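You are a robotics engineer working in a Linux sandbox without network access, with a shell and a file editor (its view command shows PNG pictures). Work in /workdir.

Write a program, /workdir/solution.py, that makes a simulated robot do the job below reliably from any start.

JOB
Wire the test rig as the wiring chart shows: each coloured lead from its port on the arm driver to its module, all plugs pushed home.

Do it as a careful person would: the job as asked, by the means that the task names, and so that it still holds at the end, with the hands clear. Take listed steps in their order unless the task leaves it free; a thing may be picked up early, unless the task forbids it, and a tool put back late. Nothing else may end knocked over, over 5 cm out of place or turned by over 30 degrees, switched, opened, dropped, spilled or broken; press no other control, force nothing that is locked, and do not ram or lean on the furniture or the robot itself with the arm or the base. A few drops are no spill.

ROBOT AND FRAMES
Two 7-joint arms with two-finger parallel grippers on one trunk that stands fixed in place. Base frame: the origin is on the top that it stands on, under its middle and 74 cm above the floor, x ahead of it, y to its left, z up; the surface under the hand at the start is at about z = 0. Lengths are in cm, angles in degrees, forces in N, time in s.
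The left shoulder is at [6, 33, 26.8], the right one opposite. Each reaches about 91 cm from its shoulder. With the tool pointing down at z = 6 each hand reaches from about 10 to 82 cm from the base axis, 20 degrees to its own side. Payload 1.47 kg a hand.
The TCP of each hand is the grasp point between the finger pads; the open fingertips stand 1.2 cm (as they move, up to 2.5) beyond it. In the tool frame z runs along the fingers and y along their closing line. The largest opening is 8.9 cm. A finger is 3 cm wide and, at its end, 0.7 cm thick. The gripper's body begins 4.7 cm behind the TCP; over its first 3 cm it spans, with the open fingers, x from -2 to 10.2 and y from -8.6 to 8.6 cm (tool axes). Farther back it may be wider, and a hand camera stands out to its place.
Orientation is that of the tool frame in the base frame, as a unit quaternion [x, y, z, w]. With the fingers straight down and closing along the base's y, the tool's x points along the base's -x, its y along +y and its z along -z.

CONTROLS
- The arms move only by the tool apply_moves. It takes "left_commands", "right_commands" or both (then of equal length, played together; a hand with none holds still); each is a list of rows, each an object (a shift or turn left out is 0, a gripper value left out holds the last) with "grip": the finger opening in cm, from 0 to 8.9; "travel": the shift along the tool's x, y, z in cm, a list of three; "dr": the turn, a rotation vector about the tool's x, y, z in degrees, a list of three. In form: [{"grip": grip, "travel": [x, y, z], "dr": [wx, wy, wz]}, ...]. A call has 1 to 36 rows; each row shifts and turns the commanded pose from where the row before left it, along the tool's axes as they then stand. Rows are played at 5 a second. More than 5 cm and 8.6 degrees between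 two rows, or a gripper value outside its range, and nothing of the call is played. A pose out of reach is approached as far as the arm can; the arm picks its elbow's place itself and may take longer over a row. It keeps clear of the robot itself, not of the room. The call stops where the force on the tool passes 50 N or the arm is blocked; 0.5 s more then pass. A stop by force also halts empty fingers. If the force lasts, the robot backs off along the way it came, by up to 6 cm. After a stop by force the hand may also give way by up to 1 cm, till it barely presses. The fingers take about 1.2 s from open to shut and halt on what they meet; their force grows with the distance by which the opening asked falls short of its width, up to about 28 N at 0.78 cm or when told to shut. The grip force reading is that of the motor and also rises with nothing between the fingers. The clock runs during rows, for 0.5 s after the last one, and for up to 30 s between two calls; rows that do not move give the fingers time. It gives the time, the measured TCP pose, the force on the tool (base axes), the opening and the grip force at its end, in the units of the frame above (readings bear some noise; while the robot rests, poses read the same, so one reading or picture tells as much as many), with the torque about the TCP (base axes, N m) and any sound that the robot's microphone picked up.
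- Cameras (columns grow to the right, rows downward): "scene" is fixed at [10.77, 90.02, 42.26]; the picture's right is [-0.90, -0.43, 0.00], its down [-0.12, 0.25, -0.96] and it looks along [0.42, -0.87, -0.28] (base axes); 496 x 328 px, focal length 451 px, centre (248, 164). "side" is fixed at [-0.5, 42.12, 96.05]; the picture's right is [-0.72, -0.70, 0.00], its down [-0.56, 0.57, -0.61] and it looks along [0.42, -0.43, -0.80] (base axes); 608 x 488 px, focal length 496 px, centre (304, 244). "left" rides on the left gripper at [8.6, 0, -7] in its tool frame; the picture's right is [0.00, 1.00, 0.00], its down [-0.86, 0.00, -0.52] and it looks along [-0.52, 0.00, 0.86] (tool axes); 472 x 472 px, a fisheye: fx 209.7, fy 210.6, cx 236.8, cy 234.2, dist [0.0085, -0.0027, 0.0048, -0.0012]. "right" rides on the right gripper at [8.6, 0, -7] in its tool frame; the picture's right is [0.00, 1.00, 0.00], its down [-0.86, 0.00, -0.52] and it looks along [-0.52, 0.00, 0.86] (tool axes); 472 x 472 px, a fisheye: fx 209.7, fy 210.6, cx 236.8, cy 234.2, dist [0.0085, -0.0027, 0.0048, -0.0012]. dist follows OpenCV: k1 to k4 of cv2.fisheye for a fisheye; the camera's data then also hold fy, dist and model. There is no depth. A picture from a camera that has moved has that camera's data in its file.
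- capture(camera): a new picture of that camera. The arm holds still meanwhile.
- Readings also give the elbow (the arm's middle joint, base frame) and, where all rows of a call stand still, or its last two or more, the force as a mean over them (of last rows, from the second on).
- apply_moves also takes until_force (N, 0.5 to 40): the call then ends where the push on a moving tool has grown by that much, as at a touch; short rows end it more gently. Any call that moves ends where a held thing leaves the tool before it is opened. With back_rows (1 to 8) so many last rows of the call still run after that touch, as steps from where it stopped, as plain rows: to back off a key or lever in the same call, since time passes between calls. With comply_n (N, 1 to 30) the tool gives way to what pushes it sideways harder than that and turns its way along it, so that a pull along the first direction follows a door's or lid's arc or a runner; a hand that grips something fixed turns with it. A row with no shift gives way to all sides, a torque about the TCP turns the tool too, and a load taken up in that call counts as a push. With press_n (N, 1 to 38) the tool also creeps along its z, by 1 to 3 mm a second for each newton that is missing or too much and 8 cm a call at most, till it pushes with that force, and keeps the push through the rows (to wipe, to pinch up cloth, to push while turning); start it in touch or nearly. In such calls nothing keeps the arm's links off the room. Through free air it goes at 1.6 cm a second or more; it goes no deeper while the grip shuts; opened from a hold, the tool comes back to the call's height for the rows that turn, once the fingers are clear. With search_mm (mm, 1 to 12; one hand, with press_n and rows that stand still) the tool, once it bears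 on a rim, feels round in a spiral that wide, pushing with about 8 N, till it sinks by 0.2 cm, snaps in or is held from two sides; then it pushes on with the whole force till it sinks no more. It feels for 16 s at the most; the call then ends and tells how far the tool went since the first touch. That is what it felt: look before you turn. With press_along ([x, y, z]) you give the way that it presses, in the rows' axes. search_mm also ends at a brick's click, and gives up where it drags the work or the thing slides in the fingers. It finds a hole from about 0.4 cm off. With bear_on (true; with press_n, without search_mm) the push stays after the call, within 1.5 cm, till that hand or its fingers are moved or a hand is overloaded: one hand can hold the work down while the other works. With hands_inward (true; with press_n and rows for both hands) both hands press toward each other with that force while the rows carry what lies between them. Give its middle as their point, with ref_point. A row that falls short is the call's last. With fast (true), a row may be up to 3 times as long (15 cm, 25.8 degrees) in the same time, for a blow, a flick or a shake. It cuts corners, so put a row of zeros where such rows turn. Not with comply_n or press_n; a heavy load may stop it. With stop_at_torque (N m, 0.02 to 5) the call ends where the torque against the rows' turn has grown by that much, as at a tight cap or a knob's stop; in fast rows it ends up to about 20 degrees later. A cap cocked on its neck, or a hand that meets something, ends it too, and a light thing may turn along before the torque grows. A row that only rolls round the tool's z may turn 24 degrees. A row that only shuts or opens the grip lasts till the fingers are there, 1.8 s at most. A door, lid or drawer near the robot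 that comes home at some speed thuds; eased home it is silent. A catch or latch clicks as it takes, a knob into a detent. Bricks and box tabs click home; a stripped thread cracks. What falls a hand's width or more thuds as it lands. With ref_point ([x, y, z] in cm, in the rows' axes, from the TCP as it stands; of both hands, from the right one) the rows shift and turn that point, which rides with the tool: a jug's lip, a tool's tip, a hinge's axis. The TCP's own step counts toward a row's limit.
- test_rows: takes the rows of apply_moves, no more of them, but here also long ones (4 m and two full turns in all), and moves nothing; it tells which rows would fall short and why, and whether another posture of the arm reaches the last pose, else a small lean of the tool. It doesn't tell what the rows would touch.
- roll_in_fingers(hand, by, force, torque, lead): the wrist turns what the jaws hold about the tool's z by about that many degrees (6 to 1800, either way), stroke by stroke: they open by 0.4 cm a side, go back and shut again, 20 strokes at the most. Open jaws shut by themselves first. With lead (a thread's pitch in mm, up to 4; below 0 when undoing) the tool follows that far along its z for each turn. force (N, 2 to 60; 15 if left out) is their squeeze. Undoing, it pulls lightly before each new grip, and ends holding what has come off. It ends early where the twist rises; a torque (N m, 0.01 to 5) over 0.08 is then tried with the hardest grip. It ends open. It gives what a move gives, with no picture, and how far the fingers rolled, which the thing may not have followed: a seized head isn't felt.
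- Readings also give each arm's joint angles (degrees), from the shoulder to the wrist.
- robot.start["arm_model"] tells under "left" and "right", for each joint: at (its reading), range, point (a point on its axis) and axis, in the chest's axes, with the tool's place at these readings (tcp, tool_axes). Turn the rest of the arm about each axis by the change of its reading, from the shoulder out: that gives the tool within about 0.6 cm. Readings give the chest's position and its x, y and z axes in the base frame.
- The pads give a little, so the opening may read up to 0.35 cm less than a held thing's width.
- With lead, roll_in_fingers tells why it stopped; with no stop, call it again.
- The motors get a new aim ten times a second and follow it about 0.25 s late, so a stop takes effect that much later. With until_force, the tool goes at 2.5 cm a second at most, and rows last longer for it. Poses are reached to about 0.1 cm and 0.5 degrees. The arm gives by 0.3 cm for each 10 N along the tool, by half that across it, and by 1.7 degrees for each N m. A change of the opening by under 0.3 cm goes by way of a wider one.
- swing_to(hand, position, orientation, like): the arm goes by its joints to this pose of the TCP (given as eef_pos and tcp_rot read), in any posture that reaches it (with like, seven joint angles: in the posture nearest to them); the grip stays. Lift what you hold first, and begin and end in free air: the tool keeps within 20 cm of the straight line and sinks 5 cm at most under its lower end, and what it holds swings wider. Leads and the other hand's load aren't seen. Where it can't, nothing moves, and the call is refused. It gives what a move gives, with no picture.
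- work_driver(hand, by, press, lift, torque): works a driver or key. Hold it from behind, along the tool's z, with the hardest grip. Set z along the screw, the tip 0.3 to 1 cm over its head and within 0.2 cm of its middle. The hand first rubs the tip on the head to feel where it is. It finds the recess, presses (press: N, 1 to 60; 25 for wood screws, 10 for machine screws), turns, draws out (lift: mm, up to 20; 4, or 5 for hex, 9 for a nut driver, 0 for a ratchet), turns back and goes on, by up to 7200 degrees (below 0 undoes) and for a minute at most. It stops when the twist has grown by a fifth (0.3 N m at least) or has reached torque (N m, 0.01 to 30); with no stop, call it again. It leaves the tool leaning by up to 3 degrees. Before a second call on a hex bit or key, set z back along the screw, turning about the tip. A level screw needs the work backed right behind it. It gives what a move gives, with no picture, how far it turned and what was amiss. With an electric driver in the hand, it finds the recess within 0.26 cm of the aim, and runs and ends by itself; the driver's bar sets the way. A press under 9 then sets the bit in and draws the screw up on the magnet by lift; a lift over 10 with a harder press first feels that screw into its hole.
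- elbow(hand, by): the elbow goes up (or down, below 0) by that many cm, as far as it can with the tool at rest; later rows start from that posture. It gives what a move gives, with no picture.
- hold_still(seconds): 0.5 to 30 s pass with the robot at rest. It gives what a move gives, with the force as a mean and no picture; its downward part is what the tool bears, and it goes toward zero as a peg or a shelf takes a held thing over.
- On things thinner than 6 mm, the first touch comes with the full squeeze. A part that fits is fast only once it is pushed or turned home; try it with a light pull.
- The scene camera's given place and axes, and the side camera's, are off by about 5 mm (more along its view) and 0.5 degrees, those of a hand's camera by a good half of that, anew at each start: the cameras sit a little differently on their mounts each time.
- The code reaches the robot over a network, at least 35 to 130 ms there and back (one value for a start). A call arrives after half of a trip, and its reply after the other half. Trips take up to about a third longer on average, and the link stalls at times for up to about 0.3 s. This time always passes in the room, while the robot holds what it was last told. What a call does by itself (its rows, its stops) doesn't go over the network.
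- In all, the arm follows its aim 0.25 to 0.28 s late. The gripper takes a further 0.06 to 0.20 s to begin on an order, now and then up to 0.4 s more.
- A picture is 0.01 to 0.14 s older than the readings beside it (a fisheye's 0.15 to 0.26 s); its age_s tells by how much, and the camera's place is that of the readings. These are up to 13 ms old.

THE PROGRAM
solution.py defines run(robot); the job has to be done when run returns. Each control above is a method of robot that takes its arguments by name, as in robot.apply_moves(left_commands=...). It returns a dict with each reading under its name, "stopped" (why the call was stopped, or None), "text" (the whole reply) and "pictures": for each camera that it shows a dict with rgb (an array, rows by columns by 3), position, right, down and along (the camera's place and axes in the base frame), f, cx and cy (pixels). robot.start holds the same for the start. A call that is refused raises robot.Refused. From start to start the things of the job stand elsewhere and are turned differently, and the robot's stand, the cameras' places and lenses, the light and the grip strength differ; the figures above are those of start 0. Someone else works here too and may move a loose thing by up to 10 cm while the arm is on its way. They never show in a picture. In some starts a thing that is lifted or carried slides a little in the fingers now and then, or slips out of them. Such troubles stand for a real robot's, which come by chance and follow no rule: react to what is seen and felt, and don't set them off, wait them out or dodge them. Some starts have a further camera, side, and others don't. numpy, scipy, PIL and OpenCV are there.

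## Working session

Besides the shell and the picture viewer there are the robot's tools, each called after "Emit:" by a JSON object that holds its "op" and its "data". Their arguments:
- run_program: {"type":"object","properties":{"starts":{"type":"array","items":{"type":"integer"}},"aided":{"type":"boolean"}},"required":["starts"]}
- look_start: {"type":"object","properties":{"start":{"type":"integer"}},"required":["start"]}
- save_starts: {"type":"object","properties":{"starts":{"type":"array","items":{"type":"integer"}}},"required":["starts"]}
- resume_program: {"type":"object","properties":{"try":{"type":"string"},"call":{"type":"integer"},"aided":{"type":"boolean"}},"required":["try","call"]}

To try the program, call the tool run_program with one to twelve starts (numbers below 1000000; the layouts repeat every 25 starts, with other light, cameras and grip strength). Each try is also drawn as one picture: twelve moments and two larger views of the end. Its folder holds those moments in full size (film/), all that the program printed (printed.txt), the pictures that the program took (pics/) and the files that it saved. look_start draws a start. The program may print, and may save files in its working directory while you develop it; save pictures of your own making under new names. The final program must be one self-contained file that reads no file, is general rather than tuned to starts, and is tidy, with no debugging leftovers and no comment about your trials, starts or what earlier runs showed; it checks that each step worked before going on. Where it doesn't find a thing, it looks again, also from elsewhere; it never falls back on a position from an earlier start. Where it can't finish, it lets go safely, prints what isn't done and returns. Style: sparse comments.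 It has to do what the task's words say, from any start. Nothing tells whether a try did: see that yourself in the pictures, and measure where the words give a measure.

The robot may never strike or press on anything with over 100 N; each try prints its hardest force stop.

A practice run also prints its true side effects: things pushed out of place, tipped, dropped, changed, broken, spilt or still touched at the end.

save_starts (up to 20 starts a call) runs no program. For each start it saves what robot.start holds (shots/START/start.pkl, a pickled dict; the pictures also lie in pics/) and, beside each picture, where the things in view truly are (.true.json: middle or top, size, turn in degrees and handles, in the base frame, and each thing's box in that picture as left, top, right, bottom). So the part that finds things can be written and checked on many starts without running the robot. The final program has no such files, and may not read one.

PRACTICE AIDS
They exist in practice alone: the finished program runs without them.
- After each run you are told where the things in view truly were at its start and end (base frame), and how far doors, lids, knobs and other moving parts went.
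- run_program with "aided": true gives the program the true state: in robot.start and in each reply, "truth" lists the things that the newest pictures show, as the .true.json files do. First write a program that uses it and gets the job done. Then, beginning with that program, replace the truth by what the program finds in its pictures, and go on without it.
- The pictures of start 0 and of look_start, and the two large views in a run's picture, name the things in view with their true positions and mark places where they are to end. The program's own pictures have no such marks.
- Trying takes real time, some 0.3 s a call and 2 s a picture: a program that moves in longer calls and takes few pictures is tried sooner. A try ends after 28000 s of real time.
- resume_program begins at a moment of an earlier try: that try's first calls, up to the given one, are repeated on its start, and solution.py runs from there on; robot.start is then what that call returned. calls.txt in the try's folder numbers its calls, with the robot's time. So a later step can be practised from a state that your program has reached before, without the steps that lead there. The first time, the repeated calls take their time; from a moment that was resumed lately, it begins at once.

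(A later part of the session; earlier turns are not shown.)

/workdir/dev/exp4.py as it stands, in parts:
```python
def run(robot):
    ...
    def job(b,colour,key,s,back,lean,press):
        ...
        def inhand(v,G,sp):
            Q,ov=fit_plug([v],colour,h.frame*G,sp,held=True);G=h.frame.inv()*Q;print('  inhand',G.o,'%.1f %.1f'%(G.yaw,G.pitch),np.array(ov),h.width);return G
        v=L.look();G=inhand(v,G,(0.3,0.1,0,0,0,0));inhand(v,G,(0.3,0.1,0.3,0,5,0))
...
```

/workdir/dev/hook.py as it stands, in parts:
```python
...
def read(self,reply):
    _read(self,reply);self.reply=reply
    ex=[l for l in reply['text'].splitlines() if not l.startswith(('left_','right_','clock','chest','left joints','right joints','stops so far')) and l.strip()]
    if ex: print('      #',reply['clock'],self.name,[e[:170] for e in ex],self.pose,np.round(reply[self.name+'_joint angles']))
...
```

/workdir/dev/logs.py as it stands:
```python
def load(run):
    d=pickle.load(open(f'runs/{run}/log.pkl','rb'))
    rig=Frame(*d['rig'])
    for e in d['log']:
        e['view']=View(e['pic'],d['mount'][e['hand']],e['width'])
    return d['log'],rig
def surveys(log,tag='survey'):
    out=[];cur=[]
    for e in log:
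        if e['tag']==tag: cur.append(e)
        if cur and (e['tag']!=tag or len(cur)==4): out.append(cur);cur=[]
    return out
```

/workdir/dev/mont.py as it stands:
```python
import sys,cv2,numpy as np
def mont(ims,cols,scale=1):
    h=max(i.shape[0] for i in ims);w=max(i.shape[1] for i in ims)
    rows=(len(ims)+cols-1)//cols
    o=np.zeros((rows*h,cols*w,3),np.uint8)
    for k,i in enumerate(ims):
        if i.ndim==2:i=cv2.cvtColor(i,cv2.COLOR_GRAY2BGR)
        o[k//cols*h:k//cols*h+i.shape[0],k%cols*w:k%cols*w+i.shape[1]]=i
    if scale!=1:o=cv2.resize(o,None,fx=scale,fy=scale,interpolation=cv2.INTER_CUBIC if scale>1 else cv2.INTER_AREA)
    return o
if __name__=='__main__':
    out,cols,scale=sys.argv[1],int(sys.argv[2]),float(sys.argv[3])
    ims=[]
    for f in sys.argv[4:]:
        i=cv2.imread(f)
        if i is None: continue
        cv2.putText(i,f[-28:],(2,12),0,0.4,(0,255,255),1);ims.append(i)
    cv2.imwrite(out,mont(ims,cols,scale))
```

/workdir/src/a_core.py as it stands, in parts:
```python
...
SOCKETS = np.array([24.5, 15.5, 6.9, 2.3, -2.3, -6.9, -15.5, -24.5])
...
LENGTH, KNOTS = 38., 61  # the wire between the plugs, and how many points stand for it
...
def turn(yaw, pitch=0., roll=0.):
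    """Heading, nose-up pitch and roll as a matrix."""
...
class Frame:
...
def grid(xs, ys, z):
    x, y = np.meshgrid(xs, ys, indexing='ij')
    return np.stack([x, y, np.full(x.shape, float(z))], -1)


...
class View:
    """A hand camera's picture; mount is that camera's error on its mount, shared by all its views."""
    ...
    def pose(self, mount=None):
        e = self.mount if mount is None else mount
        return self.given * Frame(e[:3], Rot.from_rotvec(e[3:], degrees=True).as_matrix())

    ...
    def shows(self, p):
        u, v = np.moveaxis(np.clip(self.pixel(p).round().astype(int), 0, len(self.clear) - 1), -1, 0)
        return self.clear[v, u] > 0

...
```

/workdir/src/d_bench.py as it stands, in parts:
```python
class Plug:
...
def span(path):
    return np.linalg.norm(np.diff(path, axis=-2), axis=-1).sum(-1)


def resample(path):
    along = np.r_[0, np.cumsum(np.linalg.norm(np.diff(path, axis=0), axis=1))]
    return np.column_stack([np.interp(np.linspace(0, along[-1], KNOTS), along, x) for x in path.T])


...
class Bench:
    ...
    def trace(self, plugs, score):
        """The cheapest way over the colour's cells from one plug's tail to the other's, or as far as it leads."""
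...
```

View /workdir/v/b.png

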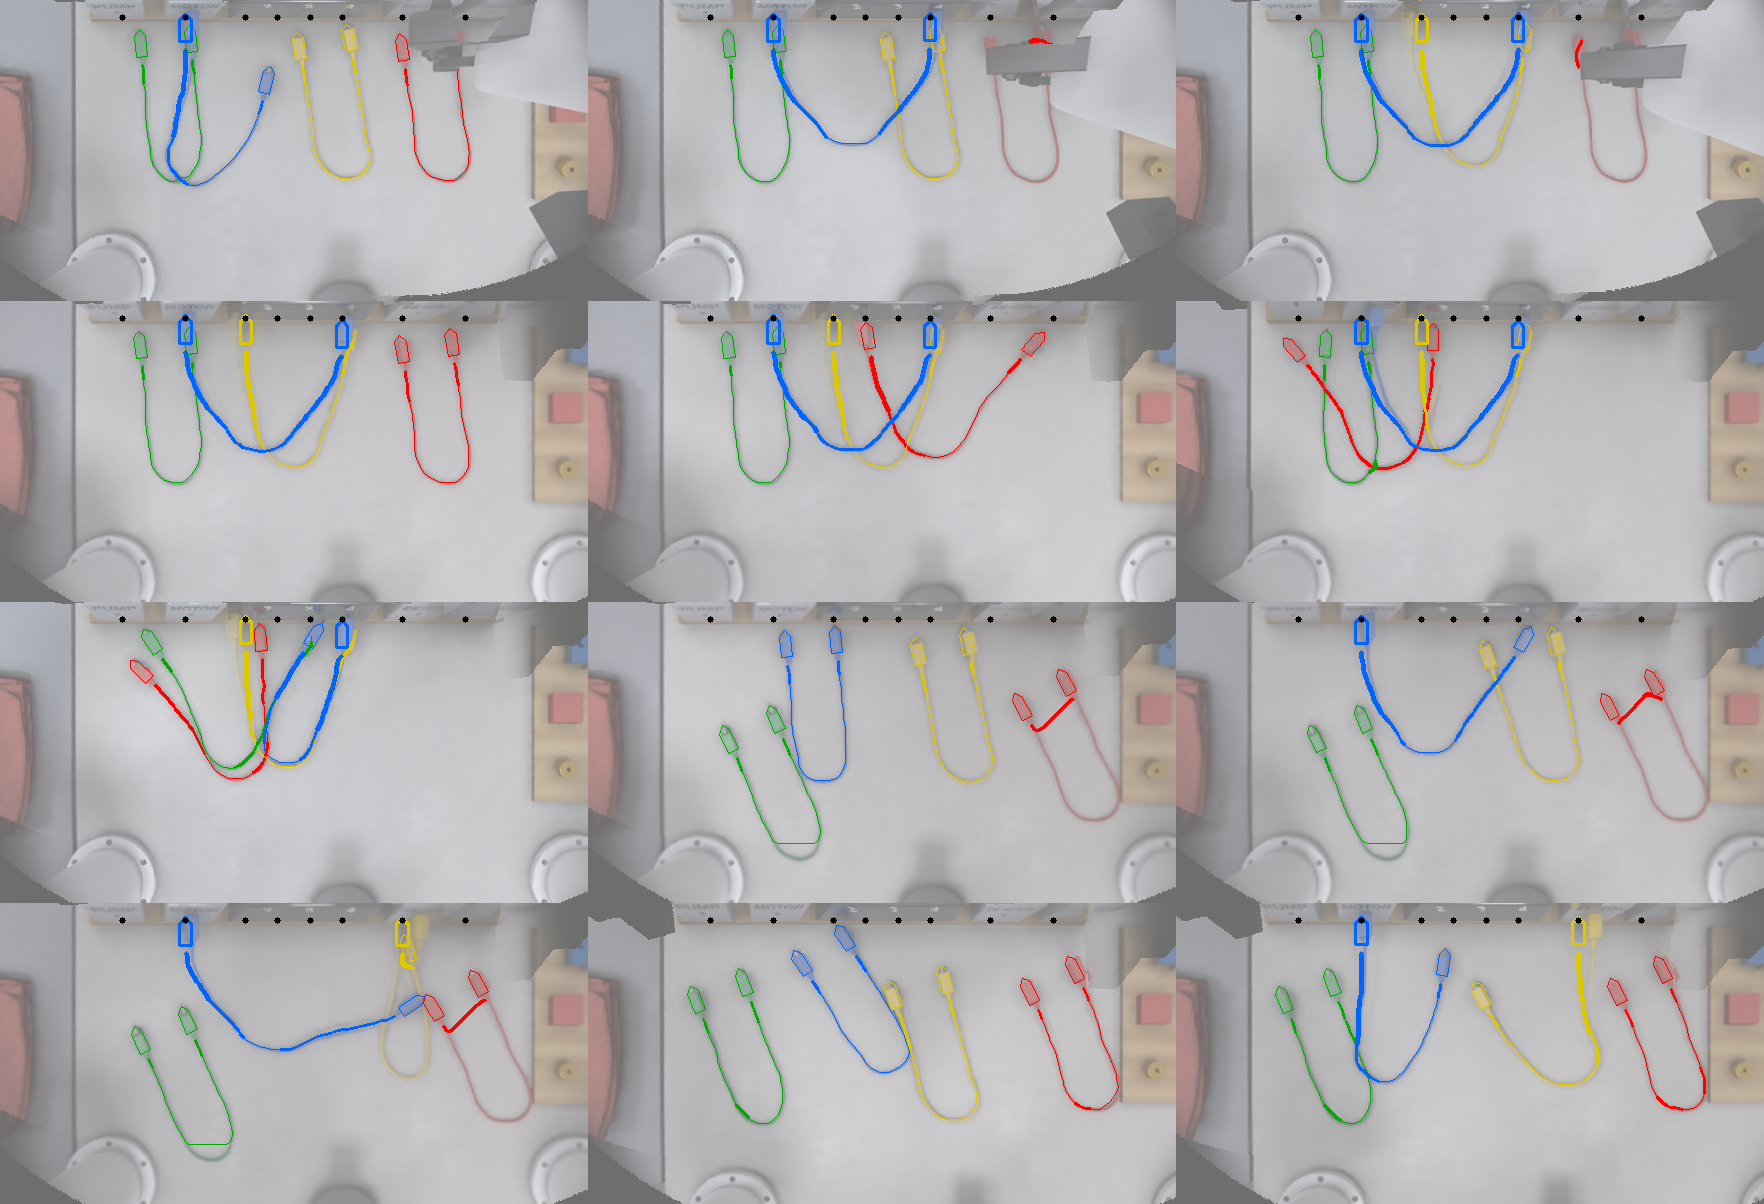

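```bash
cd /workdir && cat > /tmp/a.py <<'E'
exec(open('dev/lib.py').read());exec(open('dev/logs.py').read())
log,rig=load('010_start15')
pic=log[0]['pic']
P=grid(np.arange(-35,0,2.),np.arange(-35,35.1,2.5),0.5).reshape(-1,3)
P=np.r_[P,[[-2,y,4] for y in SOCKETS]*3]
wt=np.exp(-np.maximum(-P[:,0]-15,0)/15)*np.exp(-np.maximum(abs(P[:,1])-28,0)/8)
camera = Frame([-8.6, 0, 7], [[0, 0.856, 0.517], [1, 0, 0], [0, 0.517, -0.856]])
def ev(v,poses,show=False):
    I=[];
    for p in poses:
        v.given=Frame(p[:3],turn(*p[3:]))*camera
        d=P-v.given.o;r=np.linalg.norm(d,axis=1);d/=r[:,None]
        I.append((np.eye(3)-d[:,:,None]*d[:,None])*(v.shows(P)*(25/r)**2)[:,None,None])
    I=np.array(I);T=I.sum(0)
    sc=0
    for k in range(len(I)+1):
        M=T-I[k] if k<len(I) else T
        e=np.linalg.eigvalsh(M)[:,0]
        sc=sc+np.log(e+0.02)*(1 if k<len(I) else len(I))
    if show:
        n=(np.trace(I,axis1=2,axis2=3)>0).sum(0)[:-24].reshape(18,-1)[::-1,::-1];print('\n'.join(''.join(map(str,r)) for r in n))
    return (sc*wt).sum()/wt.sum()/8
def ok(p):
    for fx,cy in((37.5,7),(37.5,17),(47.5,7),(47.5,17)):
        w=np.array([fx+p[0],cy+p[1],p[2]])+turn(*p[3:])@[0,0,25]-[6,33,26.8]
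        if not 21<np.linalg.norm(w)<68: return False
        if p[3]-np.degrees(np.arctan2(w[1],w[0]))<0: return False
    return 16<=p[2]<=30 and -35<=p[4]<=20 and abs(p[3])<=40
rng=np.random.default_rng(0)
for w in(8.9,2.8):
    v=View(pic,np.zeros(6),w)
    best=np.array([(-13,-20,16,0,-15),(-1,-5,16,0,-15),(-14,7,16,5,-15),(-2,19,16,15,-15)],float);s=ev(v,best,True);print(s)
    for it in range(1500):
        c=best.copy();k=rng.integers(4);c[k]+=rng.normal(size=5)*[3,3,2,8,6]*rng.random()
        c[k,2]=max(c[k,2],16)
        if ok(c[k]) and (t:=ev(v,c))>s: best,s=c,t
    print(w,s,np.round(best));ev(v,best,True)
E
python3 /tmp/a.py
cat > /tmp/b.py <<'E'
exec(open('dev/lib.py').read())
from math import comb
B=pickle.load(open('/tmp/B.pkl','rb'))
t=np.linspace(0,1,40);BE=np.array([comb(5,k)*t**k*(1-t)**(5-k) for k in range(6)]).T
def drape(a,b,h,w,bias):
    ba,bb=-a.pose.A[:,0],-b.pose.A[:,0];ch=b.tail-a.tail;ch[2]=0;al=ch/np.linalg.norm(ch)
    aw=ba+bb+[-bias,0,0];aw[2]=0;aw/=np.linalg.norm(aw);m=(a.tail+b.tail)/2
    base=BE@np.array([a.tail,a.tail+h*ba,m-w*al,m+w*al,b.tail+h*bb,b.tail]);bulge=np.outer(BE[:,2]+BE[:,3],aw)
    ds=np.arange(0,32,4.);d=np.interp(LENGTH,span(base+ds[:,None,None]*bulge),ds)
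    return resample(base+d*bulge)
D=[]
for b in B:
    for c,(ps,W) in b.items():
        if len(ps)==2 and abs(span(W)-38)<1:
            ps=[Plug(Frame(o,A),s) for o,A,s in ps]
            if not any(np.abs(W-d[2]).max()<1 or np.abs(W[::-1]-d[2]).max()<1 for d in D): D.append((*ps,W,c))
def err(h,w,bias):
    return [np.linalg.norm((drape(a,b,h,w,bias)[:,None]-W)[...,:2],axis=-1).min(0).max() for a,b,W,c in D]
R=sorted((np.mean(np.square(err(h,w,bi))),h,w,bi) for h in(2,4,6,8) for w in(3,5,6,7,9) for bi in(0,0.5))
print(R[:6]);
for (a,b,W,c),e in zip(D,err(*R[0][1:])): print(c,a.socket,b.socket,'%.1f %.1f'%(np.linalg.norm(a.tail-b.tail),e))
E
python3 /tmp/b.py
```

```text
22233334443333322223344433222
23333333444444322223444433222
22333333444444322234444333222
33433333444444432234444333222
33344333444444433334443333223
33344433444444444444443333333
23344444444444444444433333333
23334444444444444444433333333
22334444444444444444333333333
22233444444444444443333333333
22223444444444444433333333333
22222344444444444333333333331
22222234444444443333333333311
22222223444444433333333332211
22222222334444333333333322111
22222222233333333333322221111
11222222212222222222222211111
11111111111222222222222111111
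-1.5666246213226196
8.9 -0.6010190947746725 [[-17. -28.  16.  32.  20.]
 [  8.  -8.  16.  29. -29.]
 [-26.   3.  20.  -2.  19.]
 [  4.  28.  16.  18. -35.]]
33333333333333344444333443333
34333333333333334444444443333
44444333343333333444444443333
44444444444433333444444443333
44444444444444434444444443333
44444444444444444444444443333
44444444444444444444444443333
44444444444444444444444443333
34444444444444444444444433333
33444444444444444444444433333
33444444444444444444444433333
33344444444444444444444433333
33334444444444444444444333333
33334444444444444444444333333
33333444444444444444444333333
23333334444444444444443333310
22233333444444444444443331100
22222333334444444444432210000
23332333322222222222333322222
23333333334433322233334322222
33443333333433332233334222222
33444333333433334433334222233
33344444333433444444333223333
33344444433433444444333223333
23344444444444444444433333333
23334444444444444444433333333
22334444444444444444333333333
22233444444444444443333333333
22223444444444444433333333333
22222344444444444333333333331
22222234444444443333333333311
22222223444444433333333332211
22222222334444333333333322111
22222222233333333333322221111
11222222212222222222222211111
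11111111111222222222222111111
-1.7101996939886819
2.8 -0.6127170982991995 [[-12. -32.  17.  32.  19.]
 [ 10.  -5.  16.  30. -30.]
 [-26.  -2.  17.  -1.  20.]
 [  2.  32.  16.  34. -35.]]
23444444444333444333334433333
34444444444433444334444433333
44444444444433444334444433333
44444444444433444334444433333
44444444444443444334444433333
44444444444444444444444433333
44444444444444444444444433333
44444444444444444444444433333
44444444444444444444444433333
34444444444444444444444433333
34444444444444444444444433333
33444444444444444444444333333
33344444444444444444444333333
23344444444444444444444333332
22333444444444444444443333222
12223444444444444444442222220
11111223333333333333322222100
11111112333333333333322220000
[(np.float64(2.2936630433811263), 4, 9, 0), (np.float64(2.294066613342422), 6, 9, 0), (np.float64(2.3536074329164616), 2, 9, 0), (np.float64(2.3650854271086685), 6, 7, 0), (np.float64(2.3653628997947553), 8, 7, 0), (np.float64(2.3670299969435535), 8, 9, 0)]
yellow None None 7.2 0.7
green None None 7.2 0.7
blue 1 None 13.6 3.3
blue 1 5 22.4 1.1
yellow 2 None 14.8 1.0
red None None 7.2 0.6
red None None 21.6 2.0
red None None 18.1 2.1
yellow 2 None 14.5 1.0
red None None 15.8 1.7
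blue 5 None 5.6 1.4
yellow None None 7.2 0.7
blue None None 7.2 0.5
yellow None None 9.5 0.6
blue 1 None 22.2 1.9
blue 1 None 31.4 1.5
red None None 7.2 1.6
yellow None None 7.4 0.6
green None None 7.2 0.5
blue None None 7.2 0.7
yellow 6 None 15.6 2.6
blue 1 None 12.6 2.2
```

```bash
cd /workdir; ls; ls src dev; wc -l src/*.py dev/*.py; cat src/a_core.py
```

```text
dev
pics
runs
shots
solution.py
src
src_old
start0
v
dev:
ba0.py
base.py
cam.py
exp1.py
exp2.py
exp3.py
exp4.py
hook.py
layouts.py
lib.py
logs.py
mont.py
t_rig.py

src:
a_core.py
b_rig.py
b_zchart.py
c_plug.py
d_bench.py
e_hand.py
  162 src/a_core.py
   98 src/b_rig.py
   69 src/b_zchart.py
   91 src/c_plug.py
  162 src/d_bench.py
   74 src/e_hand.py
   39 dev/ba0.py
   39 dev/base.py
   26 dev/cam.py
   81 dev/exp1.py
   58 dev/exp2.py
   53 dev/exp3.py
   67 dev/exp4.py
   16 dev/hook.py
   17 dev/layouts.py
   34 dev/lib.py
   12 dev/logs.py
   18 dev/mont.py
   10 dev/t_rig.py
 1126 total
"""Wire the test rig: read the chart, then put each lead's plugs into their sockets."""
import itertools
from functools import cached_property

import cv2
import numpy as np
from scipy import ndimage as ndi
from scipy.optimize import least_squares
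from scipy.sparse import csr_matrix
from scipy.sparse.csgraph import dijkstra
from scipy.spatial.transform import Rotation as Rot

# Rig frame: origin on the table under the middle of the driver's face, x into the face, y to the left.
SOCKETS = np.array([24.5, 15.5, 6.9, 2.3, -2.3, -6.9, -15.5, -24.5])
PORTS, MODULES = (2, 3, 4, 5), (0, 1, 6, 7)
SOCKET_Z, BOX_TOP, RIG_HALF = 4.0, 7.0, 29.0

# Plug frame: origin in the middle of the body's front face, x along the pin.
BODY, HALF, TAIL, PIN, WIRE = 3.0, 0.8, 4.1, 0.9, 0.2
LENGTH, KNOTS = 38., 61  # the wire between the plugs, and how many points stand for it
HUES = {'red': 0, 'yellow': 50, 'green': 140, 'blue': 220}
UP = np.array([0., 0., 1.])


def wrap(a):
    return (a + 180) % 360 - 180


def turn(yaw, pitch=0., roll=0.):
    """Heading, nose-up pitch and roll as a matrix."""
    y, p, r = np.radians([yaw, -pitch, roll])
    cy, sy, cp, sp, cr, sr = np.cos(y), np.sin(y), np.cos(p), np.sin(p), np.cos(r), np.sin(r)
    return np.array([[cy * cp, cy * sp * sr - sy * cr, cy * sp * cr + sy * sr],
                     [sy * cp, sy * sp * sr + cy * cr, sy * sp * cr - cy * sr],
                     [-sp, cp * sr, cp * cr]])


class Frame:
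    def __init__(self, origin=(0, 0, 0), axes=np.eye(3)):
        self.o, self.A = np.array(origin, float), np.array(axes, float)

    def out(self, p):
        return np.asarray(p, float) @ self.A.T + self.o

    def into(self, p):
        return (np.asarray(p, float) - self.o) @ self.A

    def __mul__(self, other):
        return Frame(self.out(other.o), self.A @ other.A)

    def inv(self):
        return Frame(self.into([0, 0, 0]), self.A.T)

    @property
    def yaw(self):
        return np.degrees(np.arctan2(self.A[1, 0], self.A[0, 0]))

    @property
    def pitch(self):
        return np.degrees(np.arcsin(np.clip(self.A[2, 0], -1, 1)))


def flat(x, y, yaw, z=0.):
    return Frame([x, y, z], turn(yaw))


def grid(xs, ys, z):
    x, y = np.meshgrid(xs, ys, indexing='ij')
    return np.stack([x, y, np.full(x.shape, float(z))], -1)


def peak(m):
    """Row, column (to a fraction of a cell) and height of a map's highest point."""
    i, j = np.unravel_index(np.argmax(m), m.shape)

    def shift(v):
        return 0.5 * (v[0] - v[2]) / min(v[0] - 2 * v[1] + v[2], -1e-9) if len(v) == 3 else 0.
    return i + shift(m[max(i - 1, 0):i + 2, j]), j + shift(m[i, max(j - 1, 0):j + 2]), float(m[i, j])


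class View:
    """A hand camera's picture; mount is that camera's error on its mount, shared by all its views."""

    def __init__(self, picture, mount, opening=8.9):
        self.rgb = np.ascontiguousarray(picture['rgb'], np.uint8)
        self.gray = cv2.cvtColor(self.rgb, cv2.COLOR_RGB2GRAY).astype(np.float32)
        self.given = Frame(picture['position'], np.array([picture[k] for k in ('right', 'down', 'along')]).T)
        self.f = np.array([picture['f'], picture.get('fy', picture['f'])])
        self.c = np.array([picture['cx'], picture['cy']])
        self.k = np.array(picture['dist'])
        self.mount, self.opening = mount, opening

    def pose(self, mount=None):
        e = self.mount if mount is None else mount
        return self.given * Frame(e[:3], Rot.from_rotvec(e[3:], degrees=True).as_matrix())

    def stretch(self, angle):
        t, k = angle * angle, self.k
        return 1 + t * (k[0] + t * (k[1] + t * (k[2] + t * k[3])))

    def pixel(self, p, pose=None):
        q = (pose or self.pose()).into(p)
        r = np.hypot(q[..., 0], q[..., 1]) + 1e-9
        angle = np.minimum(np.arctan2(r, q[..., 2]), 1.5)
        return q[..., :2] * (angle * self.stretch(angle) / r)[..., None] * self.f + self.c

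    def ray(self, uv):
        m = (np.asarray(uv, float) - self.c) / self.f
        d = np.hypot(m[..., 0], m[..., 1]) + 1e-9
        angle = d
        for _ in range(5):
            angle = d / self.stretch(angle)
        return np.concatenate([m * (np.sin(angle) / d)[..., None], np.cos(angle)[..., None]], -1) @ self.pose().A.T

    def on_level(self, uv, z):
        o, d = self.pose().o, self.ray(uv)
        return o + d * ((z - o[2]) / np.minimum(d[..., 2], -1e-3))[..., None]

    def sample(self, p, image=None, how=cv2.INTER_LINEAR):
        image = self.gray if image is None else image
        uv = np.resize(self.pixel(p).astype(np.float32), (p.size // 3000 + 1, 1000, 2))
        values = cv2.remap(image, uv, None, how).reshape(-1, *image.shape[2:])
        return values[:p.size // 3].reshape(*p.shape[:-1], *image.shape[2:])

    @cached_property
    def clear(self):
        """Pixels inside the lens's circle that the hand's own parts don't hide."""
        h, w = self.gray.shape
        mask = cv2.circle(np.zeros((h, w), np.uint8), (w // 2, h // 2), w // 2 - 5, 1, -1)
        camera = Frame([-8.6, 0, 7], [[0, 0.856, 0.517], [1, 0, 0], [0, 0.517, -0.856]])
        gap, tip = self.opening / 2 - 0.4, 1.7 if self.opening > 8 else 2.9
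        parts = [((-1.9, 1.9), (gap, gap + 1.6), (-tip, 3)), ((-1.9, 1.9), (gap, gap + 2.6), (2.2 - tip, 3)),
                 ((-2.3, 2.3), (gap, gap + 4), (3.6 - tip, 4.5)), ((-2.3, 2.3), (0, 9), (5 - tip, 5)),
                 ((-2.5, 2.5), (0, 9), (3.9, 9))]
        for part, side in itertools.product(parts, (1, -1)):
            corners = np.array(list(itertools.product(*[np.linspace(*p, 4) for p in part]))) * [1, side, 1]
            cv2.fillConvexPoly(mask, cv2.convexHull(self.pixel(corners, camera).round().astype(np.int32)), 0)
        mask[int(self.pixel([-2.5, 0, 3.9], camera)[1]):] = 0
        return mask

    def shows(self, p):
        u, v = np.moveaxis(np.clip(self.pixel(p).round().astype(int), 0, len(self.clear) - 1), -1, 0)
        return self.clear[v, u] > 0

    @cached_property
    def colours(self):
        """For each lead's colour, the share of each pixel that it covers."""
        rgb = self.rgb.astype(np.float32)
        lit = rgb[(self.clear > 0) & (self.gray > np.median(self.gray[self.clear > 0]))]
        white = np.median(lit, 0)
        rgb = rgb / white
        hue, saturation, _ = cv2.split(cv2.cvtColor(rgb, cv2.COLOR_RGB2HSV))
        chroma = rgb.max(-1) - rgb.min(-1)
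        thin = cv2.morphologyEx(chroma, cv2.MORPH_TOPHAT, np.ones((6, 6), np.uint8))
        vivid = (saturation > 0.28) & (chroma > 0.13) | (thin > np.maximum(0.06, 0.6 * chroma))
        shares = {}
        for name, wanted in HUES.items():
            core = (vivid & (abs(wrap(hue - wanted)) < (12 if name == 'yellow' else 25))).astype(np.uint8)
            near = cv2.dilate(core, np.ones((3, 3), np.uint8)) * (abs(wrap(hue - wanted)) < 45)
            level = cv2.dilate(chroma * core, np.ones((5, 5), np.uint8))
            shares[name] = (near * np.clip((chroma / np.maximum(level, 0.1) - 0.5) * 2 + 0.5, 0, 1)).astype(np.float32)
        return shares
```

```bash
cd /workdir; cat src/b_rig.py src/b_zchart.py src/c_plug.py
```

```text
def detail(image, res, blur):
    image = np.log(image + 25)
    return cv2.GaussianBlur(image, (0, 0), blur / res) - cv2.GaussianBlur(image, (0, 0), 1 / res)


def driver_pattern(res):
    """The driver's lid from above, rows along the rig's x and columns along its y, with a margin."""
    fine = 0.025
    xs, ys = np.arange(0, 8.6, fine), np.arange(-11.6, 11.6, fine)
    lid = np.full((len(xs), len(ys)), 120, np.uint8)
    lid[np.ix_(xs < 7.2, abs(ys) < 9.7)] = 40
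    words = [('ARM DRIVER', 5.5, 0, 1.25, 10.8)] + [(str(n + 1), 1.15, SOCKETS[s], 1.35, 0.95) for n, s in enumerate(PORTS)]
    for text, x, y, high, wide in words:
        ink = cv2.putText(np.zeros((90, 600), np.uint8), text, (10, 70), cv2.FONT_HERSHEY_SIMPLEX, 2, 220, 7)
        u, v, w, h = cv2.boundingRect(ink)
        ink = cv2.resize(ink[v:v + h, u:u + w], (round(wide / fine), round(high / fine)))[::-1, ::-1]
        i, j = round((x - high / 2) / fine), round((y - wide / 2 - ys[0]) / fine)
        spot = lid[i:i + ink.shape[0], j:j + ink.shape[1]]
        np.maximum(spot, ink, out=spot)
    lid = detail(lid.astype(np.float32), fine, 0.3)
    step = round(res / fine)
    return np.ascontiguousarray(lid[::step, ::step]), ys[0]


def find_rig(view):
    """Rough pose of the rig from the driver's lid, and the quality of the match."""
    def match(around, yaws, res, reach_x, reach_y):
        pattern, y0 = driver_pattern(res)
        xs, ys = np.arange(-reach_x, reach_x + 8.6, res), np.arange(y0 - reach_y, reach_y - y0, res)
        found = []
        for yaw in yaws:
            frame = around * flat(0, 0, yaw)
            top = detail(view.sample(frame.out(grid(xs, ys, BOX_TOP))), res, 0.25)
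            i, j, score = peak(cv2.matchTemplate(top, pattern, cv2.TM_CCOEFF_NORMED))
            found.append((frame * flat(i * res - reach_x, j * res - reach_y, 0), score))
        return max(found, key=lambda f: f[1])

    eye = view.pose().o
    rough, _ = match(flat(eye[0] + 15, eye[1], 0), np.arange(-36, 37, 3), 0.3, 24, 33)
    return match(rough, np.arange(-3, 3.1, 0.5), 0.1, 1, 1)


def socket_at(s, out=0.):
    return np.array([-out, SOCKETS[s], SOCKET_Z])


def face_patch(view, rig, middle, wide, high, res):
    """The rig's face around a point as seen from straight ahead."""
    u, v = np.meshgrid(np.arange(-wide, wide + res / 2, res), np.arange(-high, high + res / 2, res))
    return view.sample(rig.out(middle + np.stack([0 * u, -u, -v], -1)), how=cv2.INTER_CUBIC)


def spot_socket(view, rig, s, reach):
    """Pixel of an empty socket near where it should be: a bright rim on the driver, a dark dot on a module."""
    res = 0.04
    eye = rig.into(view.pose().o) - socket_at(s)
    if abs(eye[1]) > -1.3 * eye[0] or not view.shows(rig.out(socket_at(s))):
        return None
    r = np.hypot(*np.meshgrid(*[np.arange(-0.64, 0.65, res)] * 2))
    pattern = np.exp(-((r - 0.36) / 0.09) ** 2) if s in PORTS else 1 / (1 + np.exp((0.31 - r) / 0.04))
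    patch = face_patch(view, rig, socket_at(s), reach + 0.64, reach + 0.64, res)
    scores = cv2.matchTemplate(patch, pattern.astype(np.float32), cv2.TM_CCOEFF_NORMED)
    i, j, score = peak(scores)
    off = (np.array([j, i]) - (len(scores) - 1) / 2) * res
    if score < (0.6 if s in PORTS else 0.82) or abs(off).max() > reach - res:
        return None
    return view.pixel(rig.out(socket_at(s) - [0, *off]))


def adjust(rig, views, mounts, reach):
    """Fit the rig's pose and the cameras' mount errors (in place) to the sockets seen."""
    seen = []
    for view in views:
        spots = {s: uv for s in range(len(SOCKETS)) if (uv := spot_socket(view, rig, s, reach)) is not None}
        if spots:
            k = [m is view.mount for m in mounts].index(True)
            seen.append((view, k, np.array([socket_at(s) for s in spots]), np.array(list(spots.values()))))
    if not seen:
        return rig, [0] * len(mounts)

    def misses(x):
        frame = flat(*x[:3])
        return [v.pixel(frame.out(p), v.pose(x[3 + 6 * k:9 + 6 * k])) - uv for v, k, p, uv in seen]

    def residual(x):
        return np.concatenate([m.ravel() for m in misses(x)] + [x[3:] * 0.4])

    x = np.concatenate([[*rig.o[:2], rig.yaw], *mounts])
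    for scale in (2, 0.3):
        x = least_squares(residual, x, loss='cauchy', f_scale=scale).x
    good = [0] * len(mounts)
    for (_, k, _, _), m in zip(seen, misses(x)):
        good[k] += int((np.hypot(*m.T) < 0.7).sum())
    for k, mount in enumerate(mounts):
        mount[:] = x[3 + 6 * k:9 + 6 * k]
    return flat(*x[:3]), good


def word(patch):
    """Dark lettering cut out of a patch and brought to one size, with its ratio of width to height."""
    ink = np.clip(1 - patch / np.median(patch), 0, 1)
    ink /= max(np.percentile(ink, 97), 0.05)
    rows = ndi.gaussian_filter1d(ink.mean(1), 1)
    bands, _ = ndi.label(rows > 0.4 * rows[len(rows) // 3:-len(rows) // 3].max())
    middle = bands[len(rows) // 3:-len(rows) // 3]
    ink = ink[bands == np.bincount(middle, middle > 0).argmax()]
    columns = np.flatnonzero(ink.mean(0) > 0.22)
    if len(ink) < 5 or len(columns) < 10:
        return None
    ink = ink[:, columns[0]:columns[-1] + 1]
    picture = cv2.GaussianBlur(cv2.resize(ink, (96, 16), interpolation=cv2.INTER_AREA), (0, 0), 1.6, sigmaY=0.8)
    picture -= picture.mean()
    return picture / np.linalg.norm(picture), ink.shape[1] / len(ink)


def module_name(views, rig, s):
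    """The name on a module's front, from the view that shows it best."""
    middle = socket_at(s) + [0, 0, 1.7]
    corners = rig.out(middle + [[0, y, z] for y in np.linspace(-3, 3, 7) for z in (-0.7, 0.7)])

    def size(view):
        return view.shows(corners).all() * cv2.contourArea(cv2.convexHull(view.pixel(corners).astype(np.float32)))
    best = max(views, key=size)
    return word(face_patch(best, rig, middle, 2.96, 0.92, 0.04)) if size(best) > 150 else None


def chart_rows(view, rig):
    """The chart's rows from the top down: the lead's colour and the module's name at the end of its bar."""
    res = 0.08
    u, v = np.meshgrid(np.arange(34, -34, -res), np.arange(50, 6, -res))
    wall = rig.out(np.stack([np.full(u.shape, 30.), u, v], -1))
    shown = view.shows(wall)
    bars = []
    for colour in HUES:
        painted = (view.sample(wall, view.colours[colour]) > 0.5) & shown
        count, _, stats, middles = cv2.connectedComponentsWithStats(painted.astype(np.uint8))
        bars.append([(middles[n, 1], stats[n, 0] + stats[n, 2], colour) for n in range(1, count)
                     if stats[n, 2] > max(15, 1.5 * stats[n, 3])][:12])

    def askew(rows):
        gaps = np.diff([r[0] for r in rows])
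        return (np.ptp(gaps) + np.ptp([r[1] for r in rows]) + 1) / max(gaps.mean(), 1e-6)
    charts = [rows for rows in map(sorted, itertools.product(*bars)) if askew(rows) < 0.5]
    if not charts:
        return None
    rows = min(charts, key=lambda rows: rows[0][1] * -1 / (rows[-1][0] - rows[0][0]) + askew(rows))
    gap = (rows[-1][0] - rows[0][0]) / 3
    gray, found = view.sample(wall, how=cv2.INTER_CUBIC), []
    for row, end, colour in rows:
        box = np.s_[max(round(row - 0.33 * gap), 0):round(row + 0.33 * gap) + 1, round(end + 0.08 * gap):round(end + 2.5 * gap)]
        found.append((colour, word(gray[box]) if gray[box].size and shown[box].mean() > 0.97 else None))
    return found


def read_chart(view, views, rig):
    """Each colour's port and module socket, or None where the reading isn't sure."""
    rows, names = chart_rows(view, rig), [module_name(views, rig, s) for s in MODULES]
    if rows is None or any(w is None for w in names + [w for _, w in rows]):
        return None
    alike = np.array([[(a[0] * b[0]).sum() - 0.5 * abs(np.log(a[1] / b[1])) for b in names] for _, a in rows])
    print(alike)
    second, best = sorted((alike[range(4), p].sum(), p) for p in itertools.permutations(range(4)))[-2:]
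    if best[0] - second[0] < 0.2 or alike[range(4), best[1]].min() < 0.3:
        return None
    return {colour: (port, MODULES[m]) for (colour, _), port, m in zip(rows, PORTS, best[1])}


def plug_parts():
    """Corner points of the plug's convex parts: body, strain relief, start of the wire."""
    r = 0.29
    rounds = [np.array(d) / np.linalg.norm(d) for d in itertools.product((0, 1), repeat=3) if any(d)]
    body = [c * ([BODY / 2 - r, HALF - r, HALF - r] + r * d) - [BODY / 2, 0, 0]
            for c in np.array(list(itertools.product((-1, 1), repeat=3))) for d in rounds]
    a = np.linspace(0, 2 * np.pi, 10, endpoint=False)

    def ring(x, radius):
        return np.c_[np.full(len(a), x), radius * np.cos(a), radius * np.sin(a)]
    return [np.array(body), np.r_[ring(-BODY, 0.49), ring(-TAIL, 0.26)], np.r_[ring(-TAIL, WIRE), ring(-TAIL - 0.8, WIRE)]]


PARTS = plug_parts()


def silhouette(view, eye, plug, pixels, parts=PARTS):
    """How far pixels lie outside the plug's outline, the outline's normal there and its point on the plug."""
    found = []
    for part in parts:
        uv = view.pixel(plug.out(part), eye)
        a = cv2.convexHull(uv.astype(np.float32), returnPoints=False)[:, 0]
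        b = np.append(a[1:], a[0])
        edge = uv[b] - uv[a]
        length = np.maximum(np.hypot(*edge.T), 1e-9)
        normal = edge[:, ::-1] * [1, -1] / length[:, None]
        beyond = pixels @ normal.T - (uv[a] * normal).sum(1)
        k = beyond.argmax(1)
        t = np.clip(((pixels - uv[a[k]]) * edge[k]).sum(1) / length[k] ** 2, 0, 1)[:, None]
        found.append(np.column_stack([beyond[np.arange(len(k)), k], normal[k], part[a[k]] * (1 - t) + part[b[k]] * t]))
    found = np.array(found)
    found = found[found[..., 0].argmin(0), np.arange(len(pixels))]
    return found[:, 0], found[:, 1:3], found[:, 3:]


def plug_window(view, colour, plug, margin, held):
    """Usable pixels on and around the plug, with their share of its colour."""
    uv = view.pixel(plug.out(np.concatenate(PARTS[:2])))
    lo, hi = np.clip([uv.min(0) - margin, uv.max(0) + margin + 1], 0, len(view.gray)).astype(int)
    pixels = grid(np.arange(lo[0], hi[0]), np.arange(lo[1], hi[1]), 0)[..., :2].reshape(-1, 2)
    u, v = pixels.astype(int).T
    usable = silhouette(view, view.pose(), plug, pixels, PARTS[:2])[0] < margin
    whole = usable.sum()
    usable &= sum(view.colours[c][v, u] for c in HUES if c != colour) < 0.3
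    if not held:
        usable &= view.clear[v, u] > 0
    if usable.sum() > max(30, 0.55 * whole):
        return view, view.pose(), pixels[usable], view.colours[colour][v, u][usable]


def fit_plug(views, colour, guess, spread, margins=(6, 3), held=False):
    """Fit the plug's silhouette, starting at guess.

    spread: how far x, y, z, yaw, pitch and roll may be expected to differ from it (0: fixed).
    Gives the pose and the overlap of model and picture (0 to 1) in each view that shows the plug.
    """
    scale = np.diag(spread)[np.array(spread) > 0]
    step = np.zeros(len(scale))

    def place(step):
        x = step @ scale
        return guess * flat(-BODY / 2, 0, 0) * Frame(x[:3], turn(*x[3:])) * flat(BODY / 2, 0, 0)

    def drawn(distance, soft):
        return 1 / (1 + np.exp(np.clip(4 * (distance + 0.18) / soft, -20, 20)))

    for margin in margins:
        windows = [w for v in views if (w := plug_window(v, colour, place(step), margin, held))]
        if not windows:
            return place(step), []
        soft = margin / 2.2
        for _ in range(10):
            plug, nudged = place(step), [place(step + d) for d in np.eye(len(step)) * 0.01]
            normal_matrix, pull = np.eye(len(step)) * 0.25, -0.25 * step
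            for view, eye, pixels, seen in windows:
                distance, normal, point = silhouette(view, eye, plug, pixels)
                model = drawn(distance, soft)
                uv = view.pixel(np.array([p.out(point) for p in [plug] + nudged]), eye)
                slope = ((uv[1:] - uv[0]) * normal).sum(-1) * (400 / soft * model * (1 - model))
                weighted = slope / np.hypot(1, (seen - model) / 0.3)
                normal_matrix += weighted @ slope.T
                pull += weighted @ (seen - model)
            change = np.clip(np.linalg.solve(normal_matrix, pull), -1, 1)
            step += change
            if abs(change).max() < 0.012 * margin:
                break
    plug = place(step)
    models = [(drawn(silhouette(view, eye, plug, pixels)[0], 1.), seen) for view, eye, pixels, seen in windows]
    return plug, [np.minimum(*m).sum() / max(np.maximum(*m).sum(), 1) for m in models]
```

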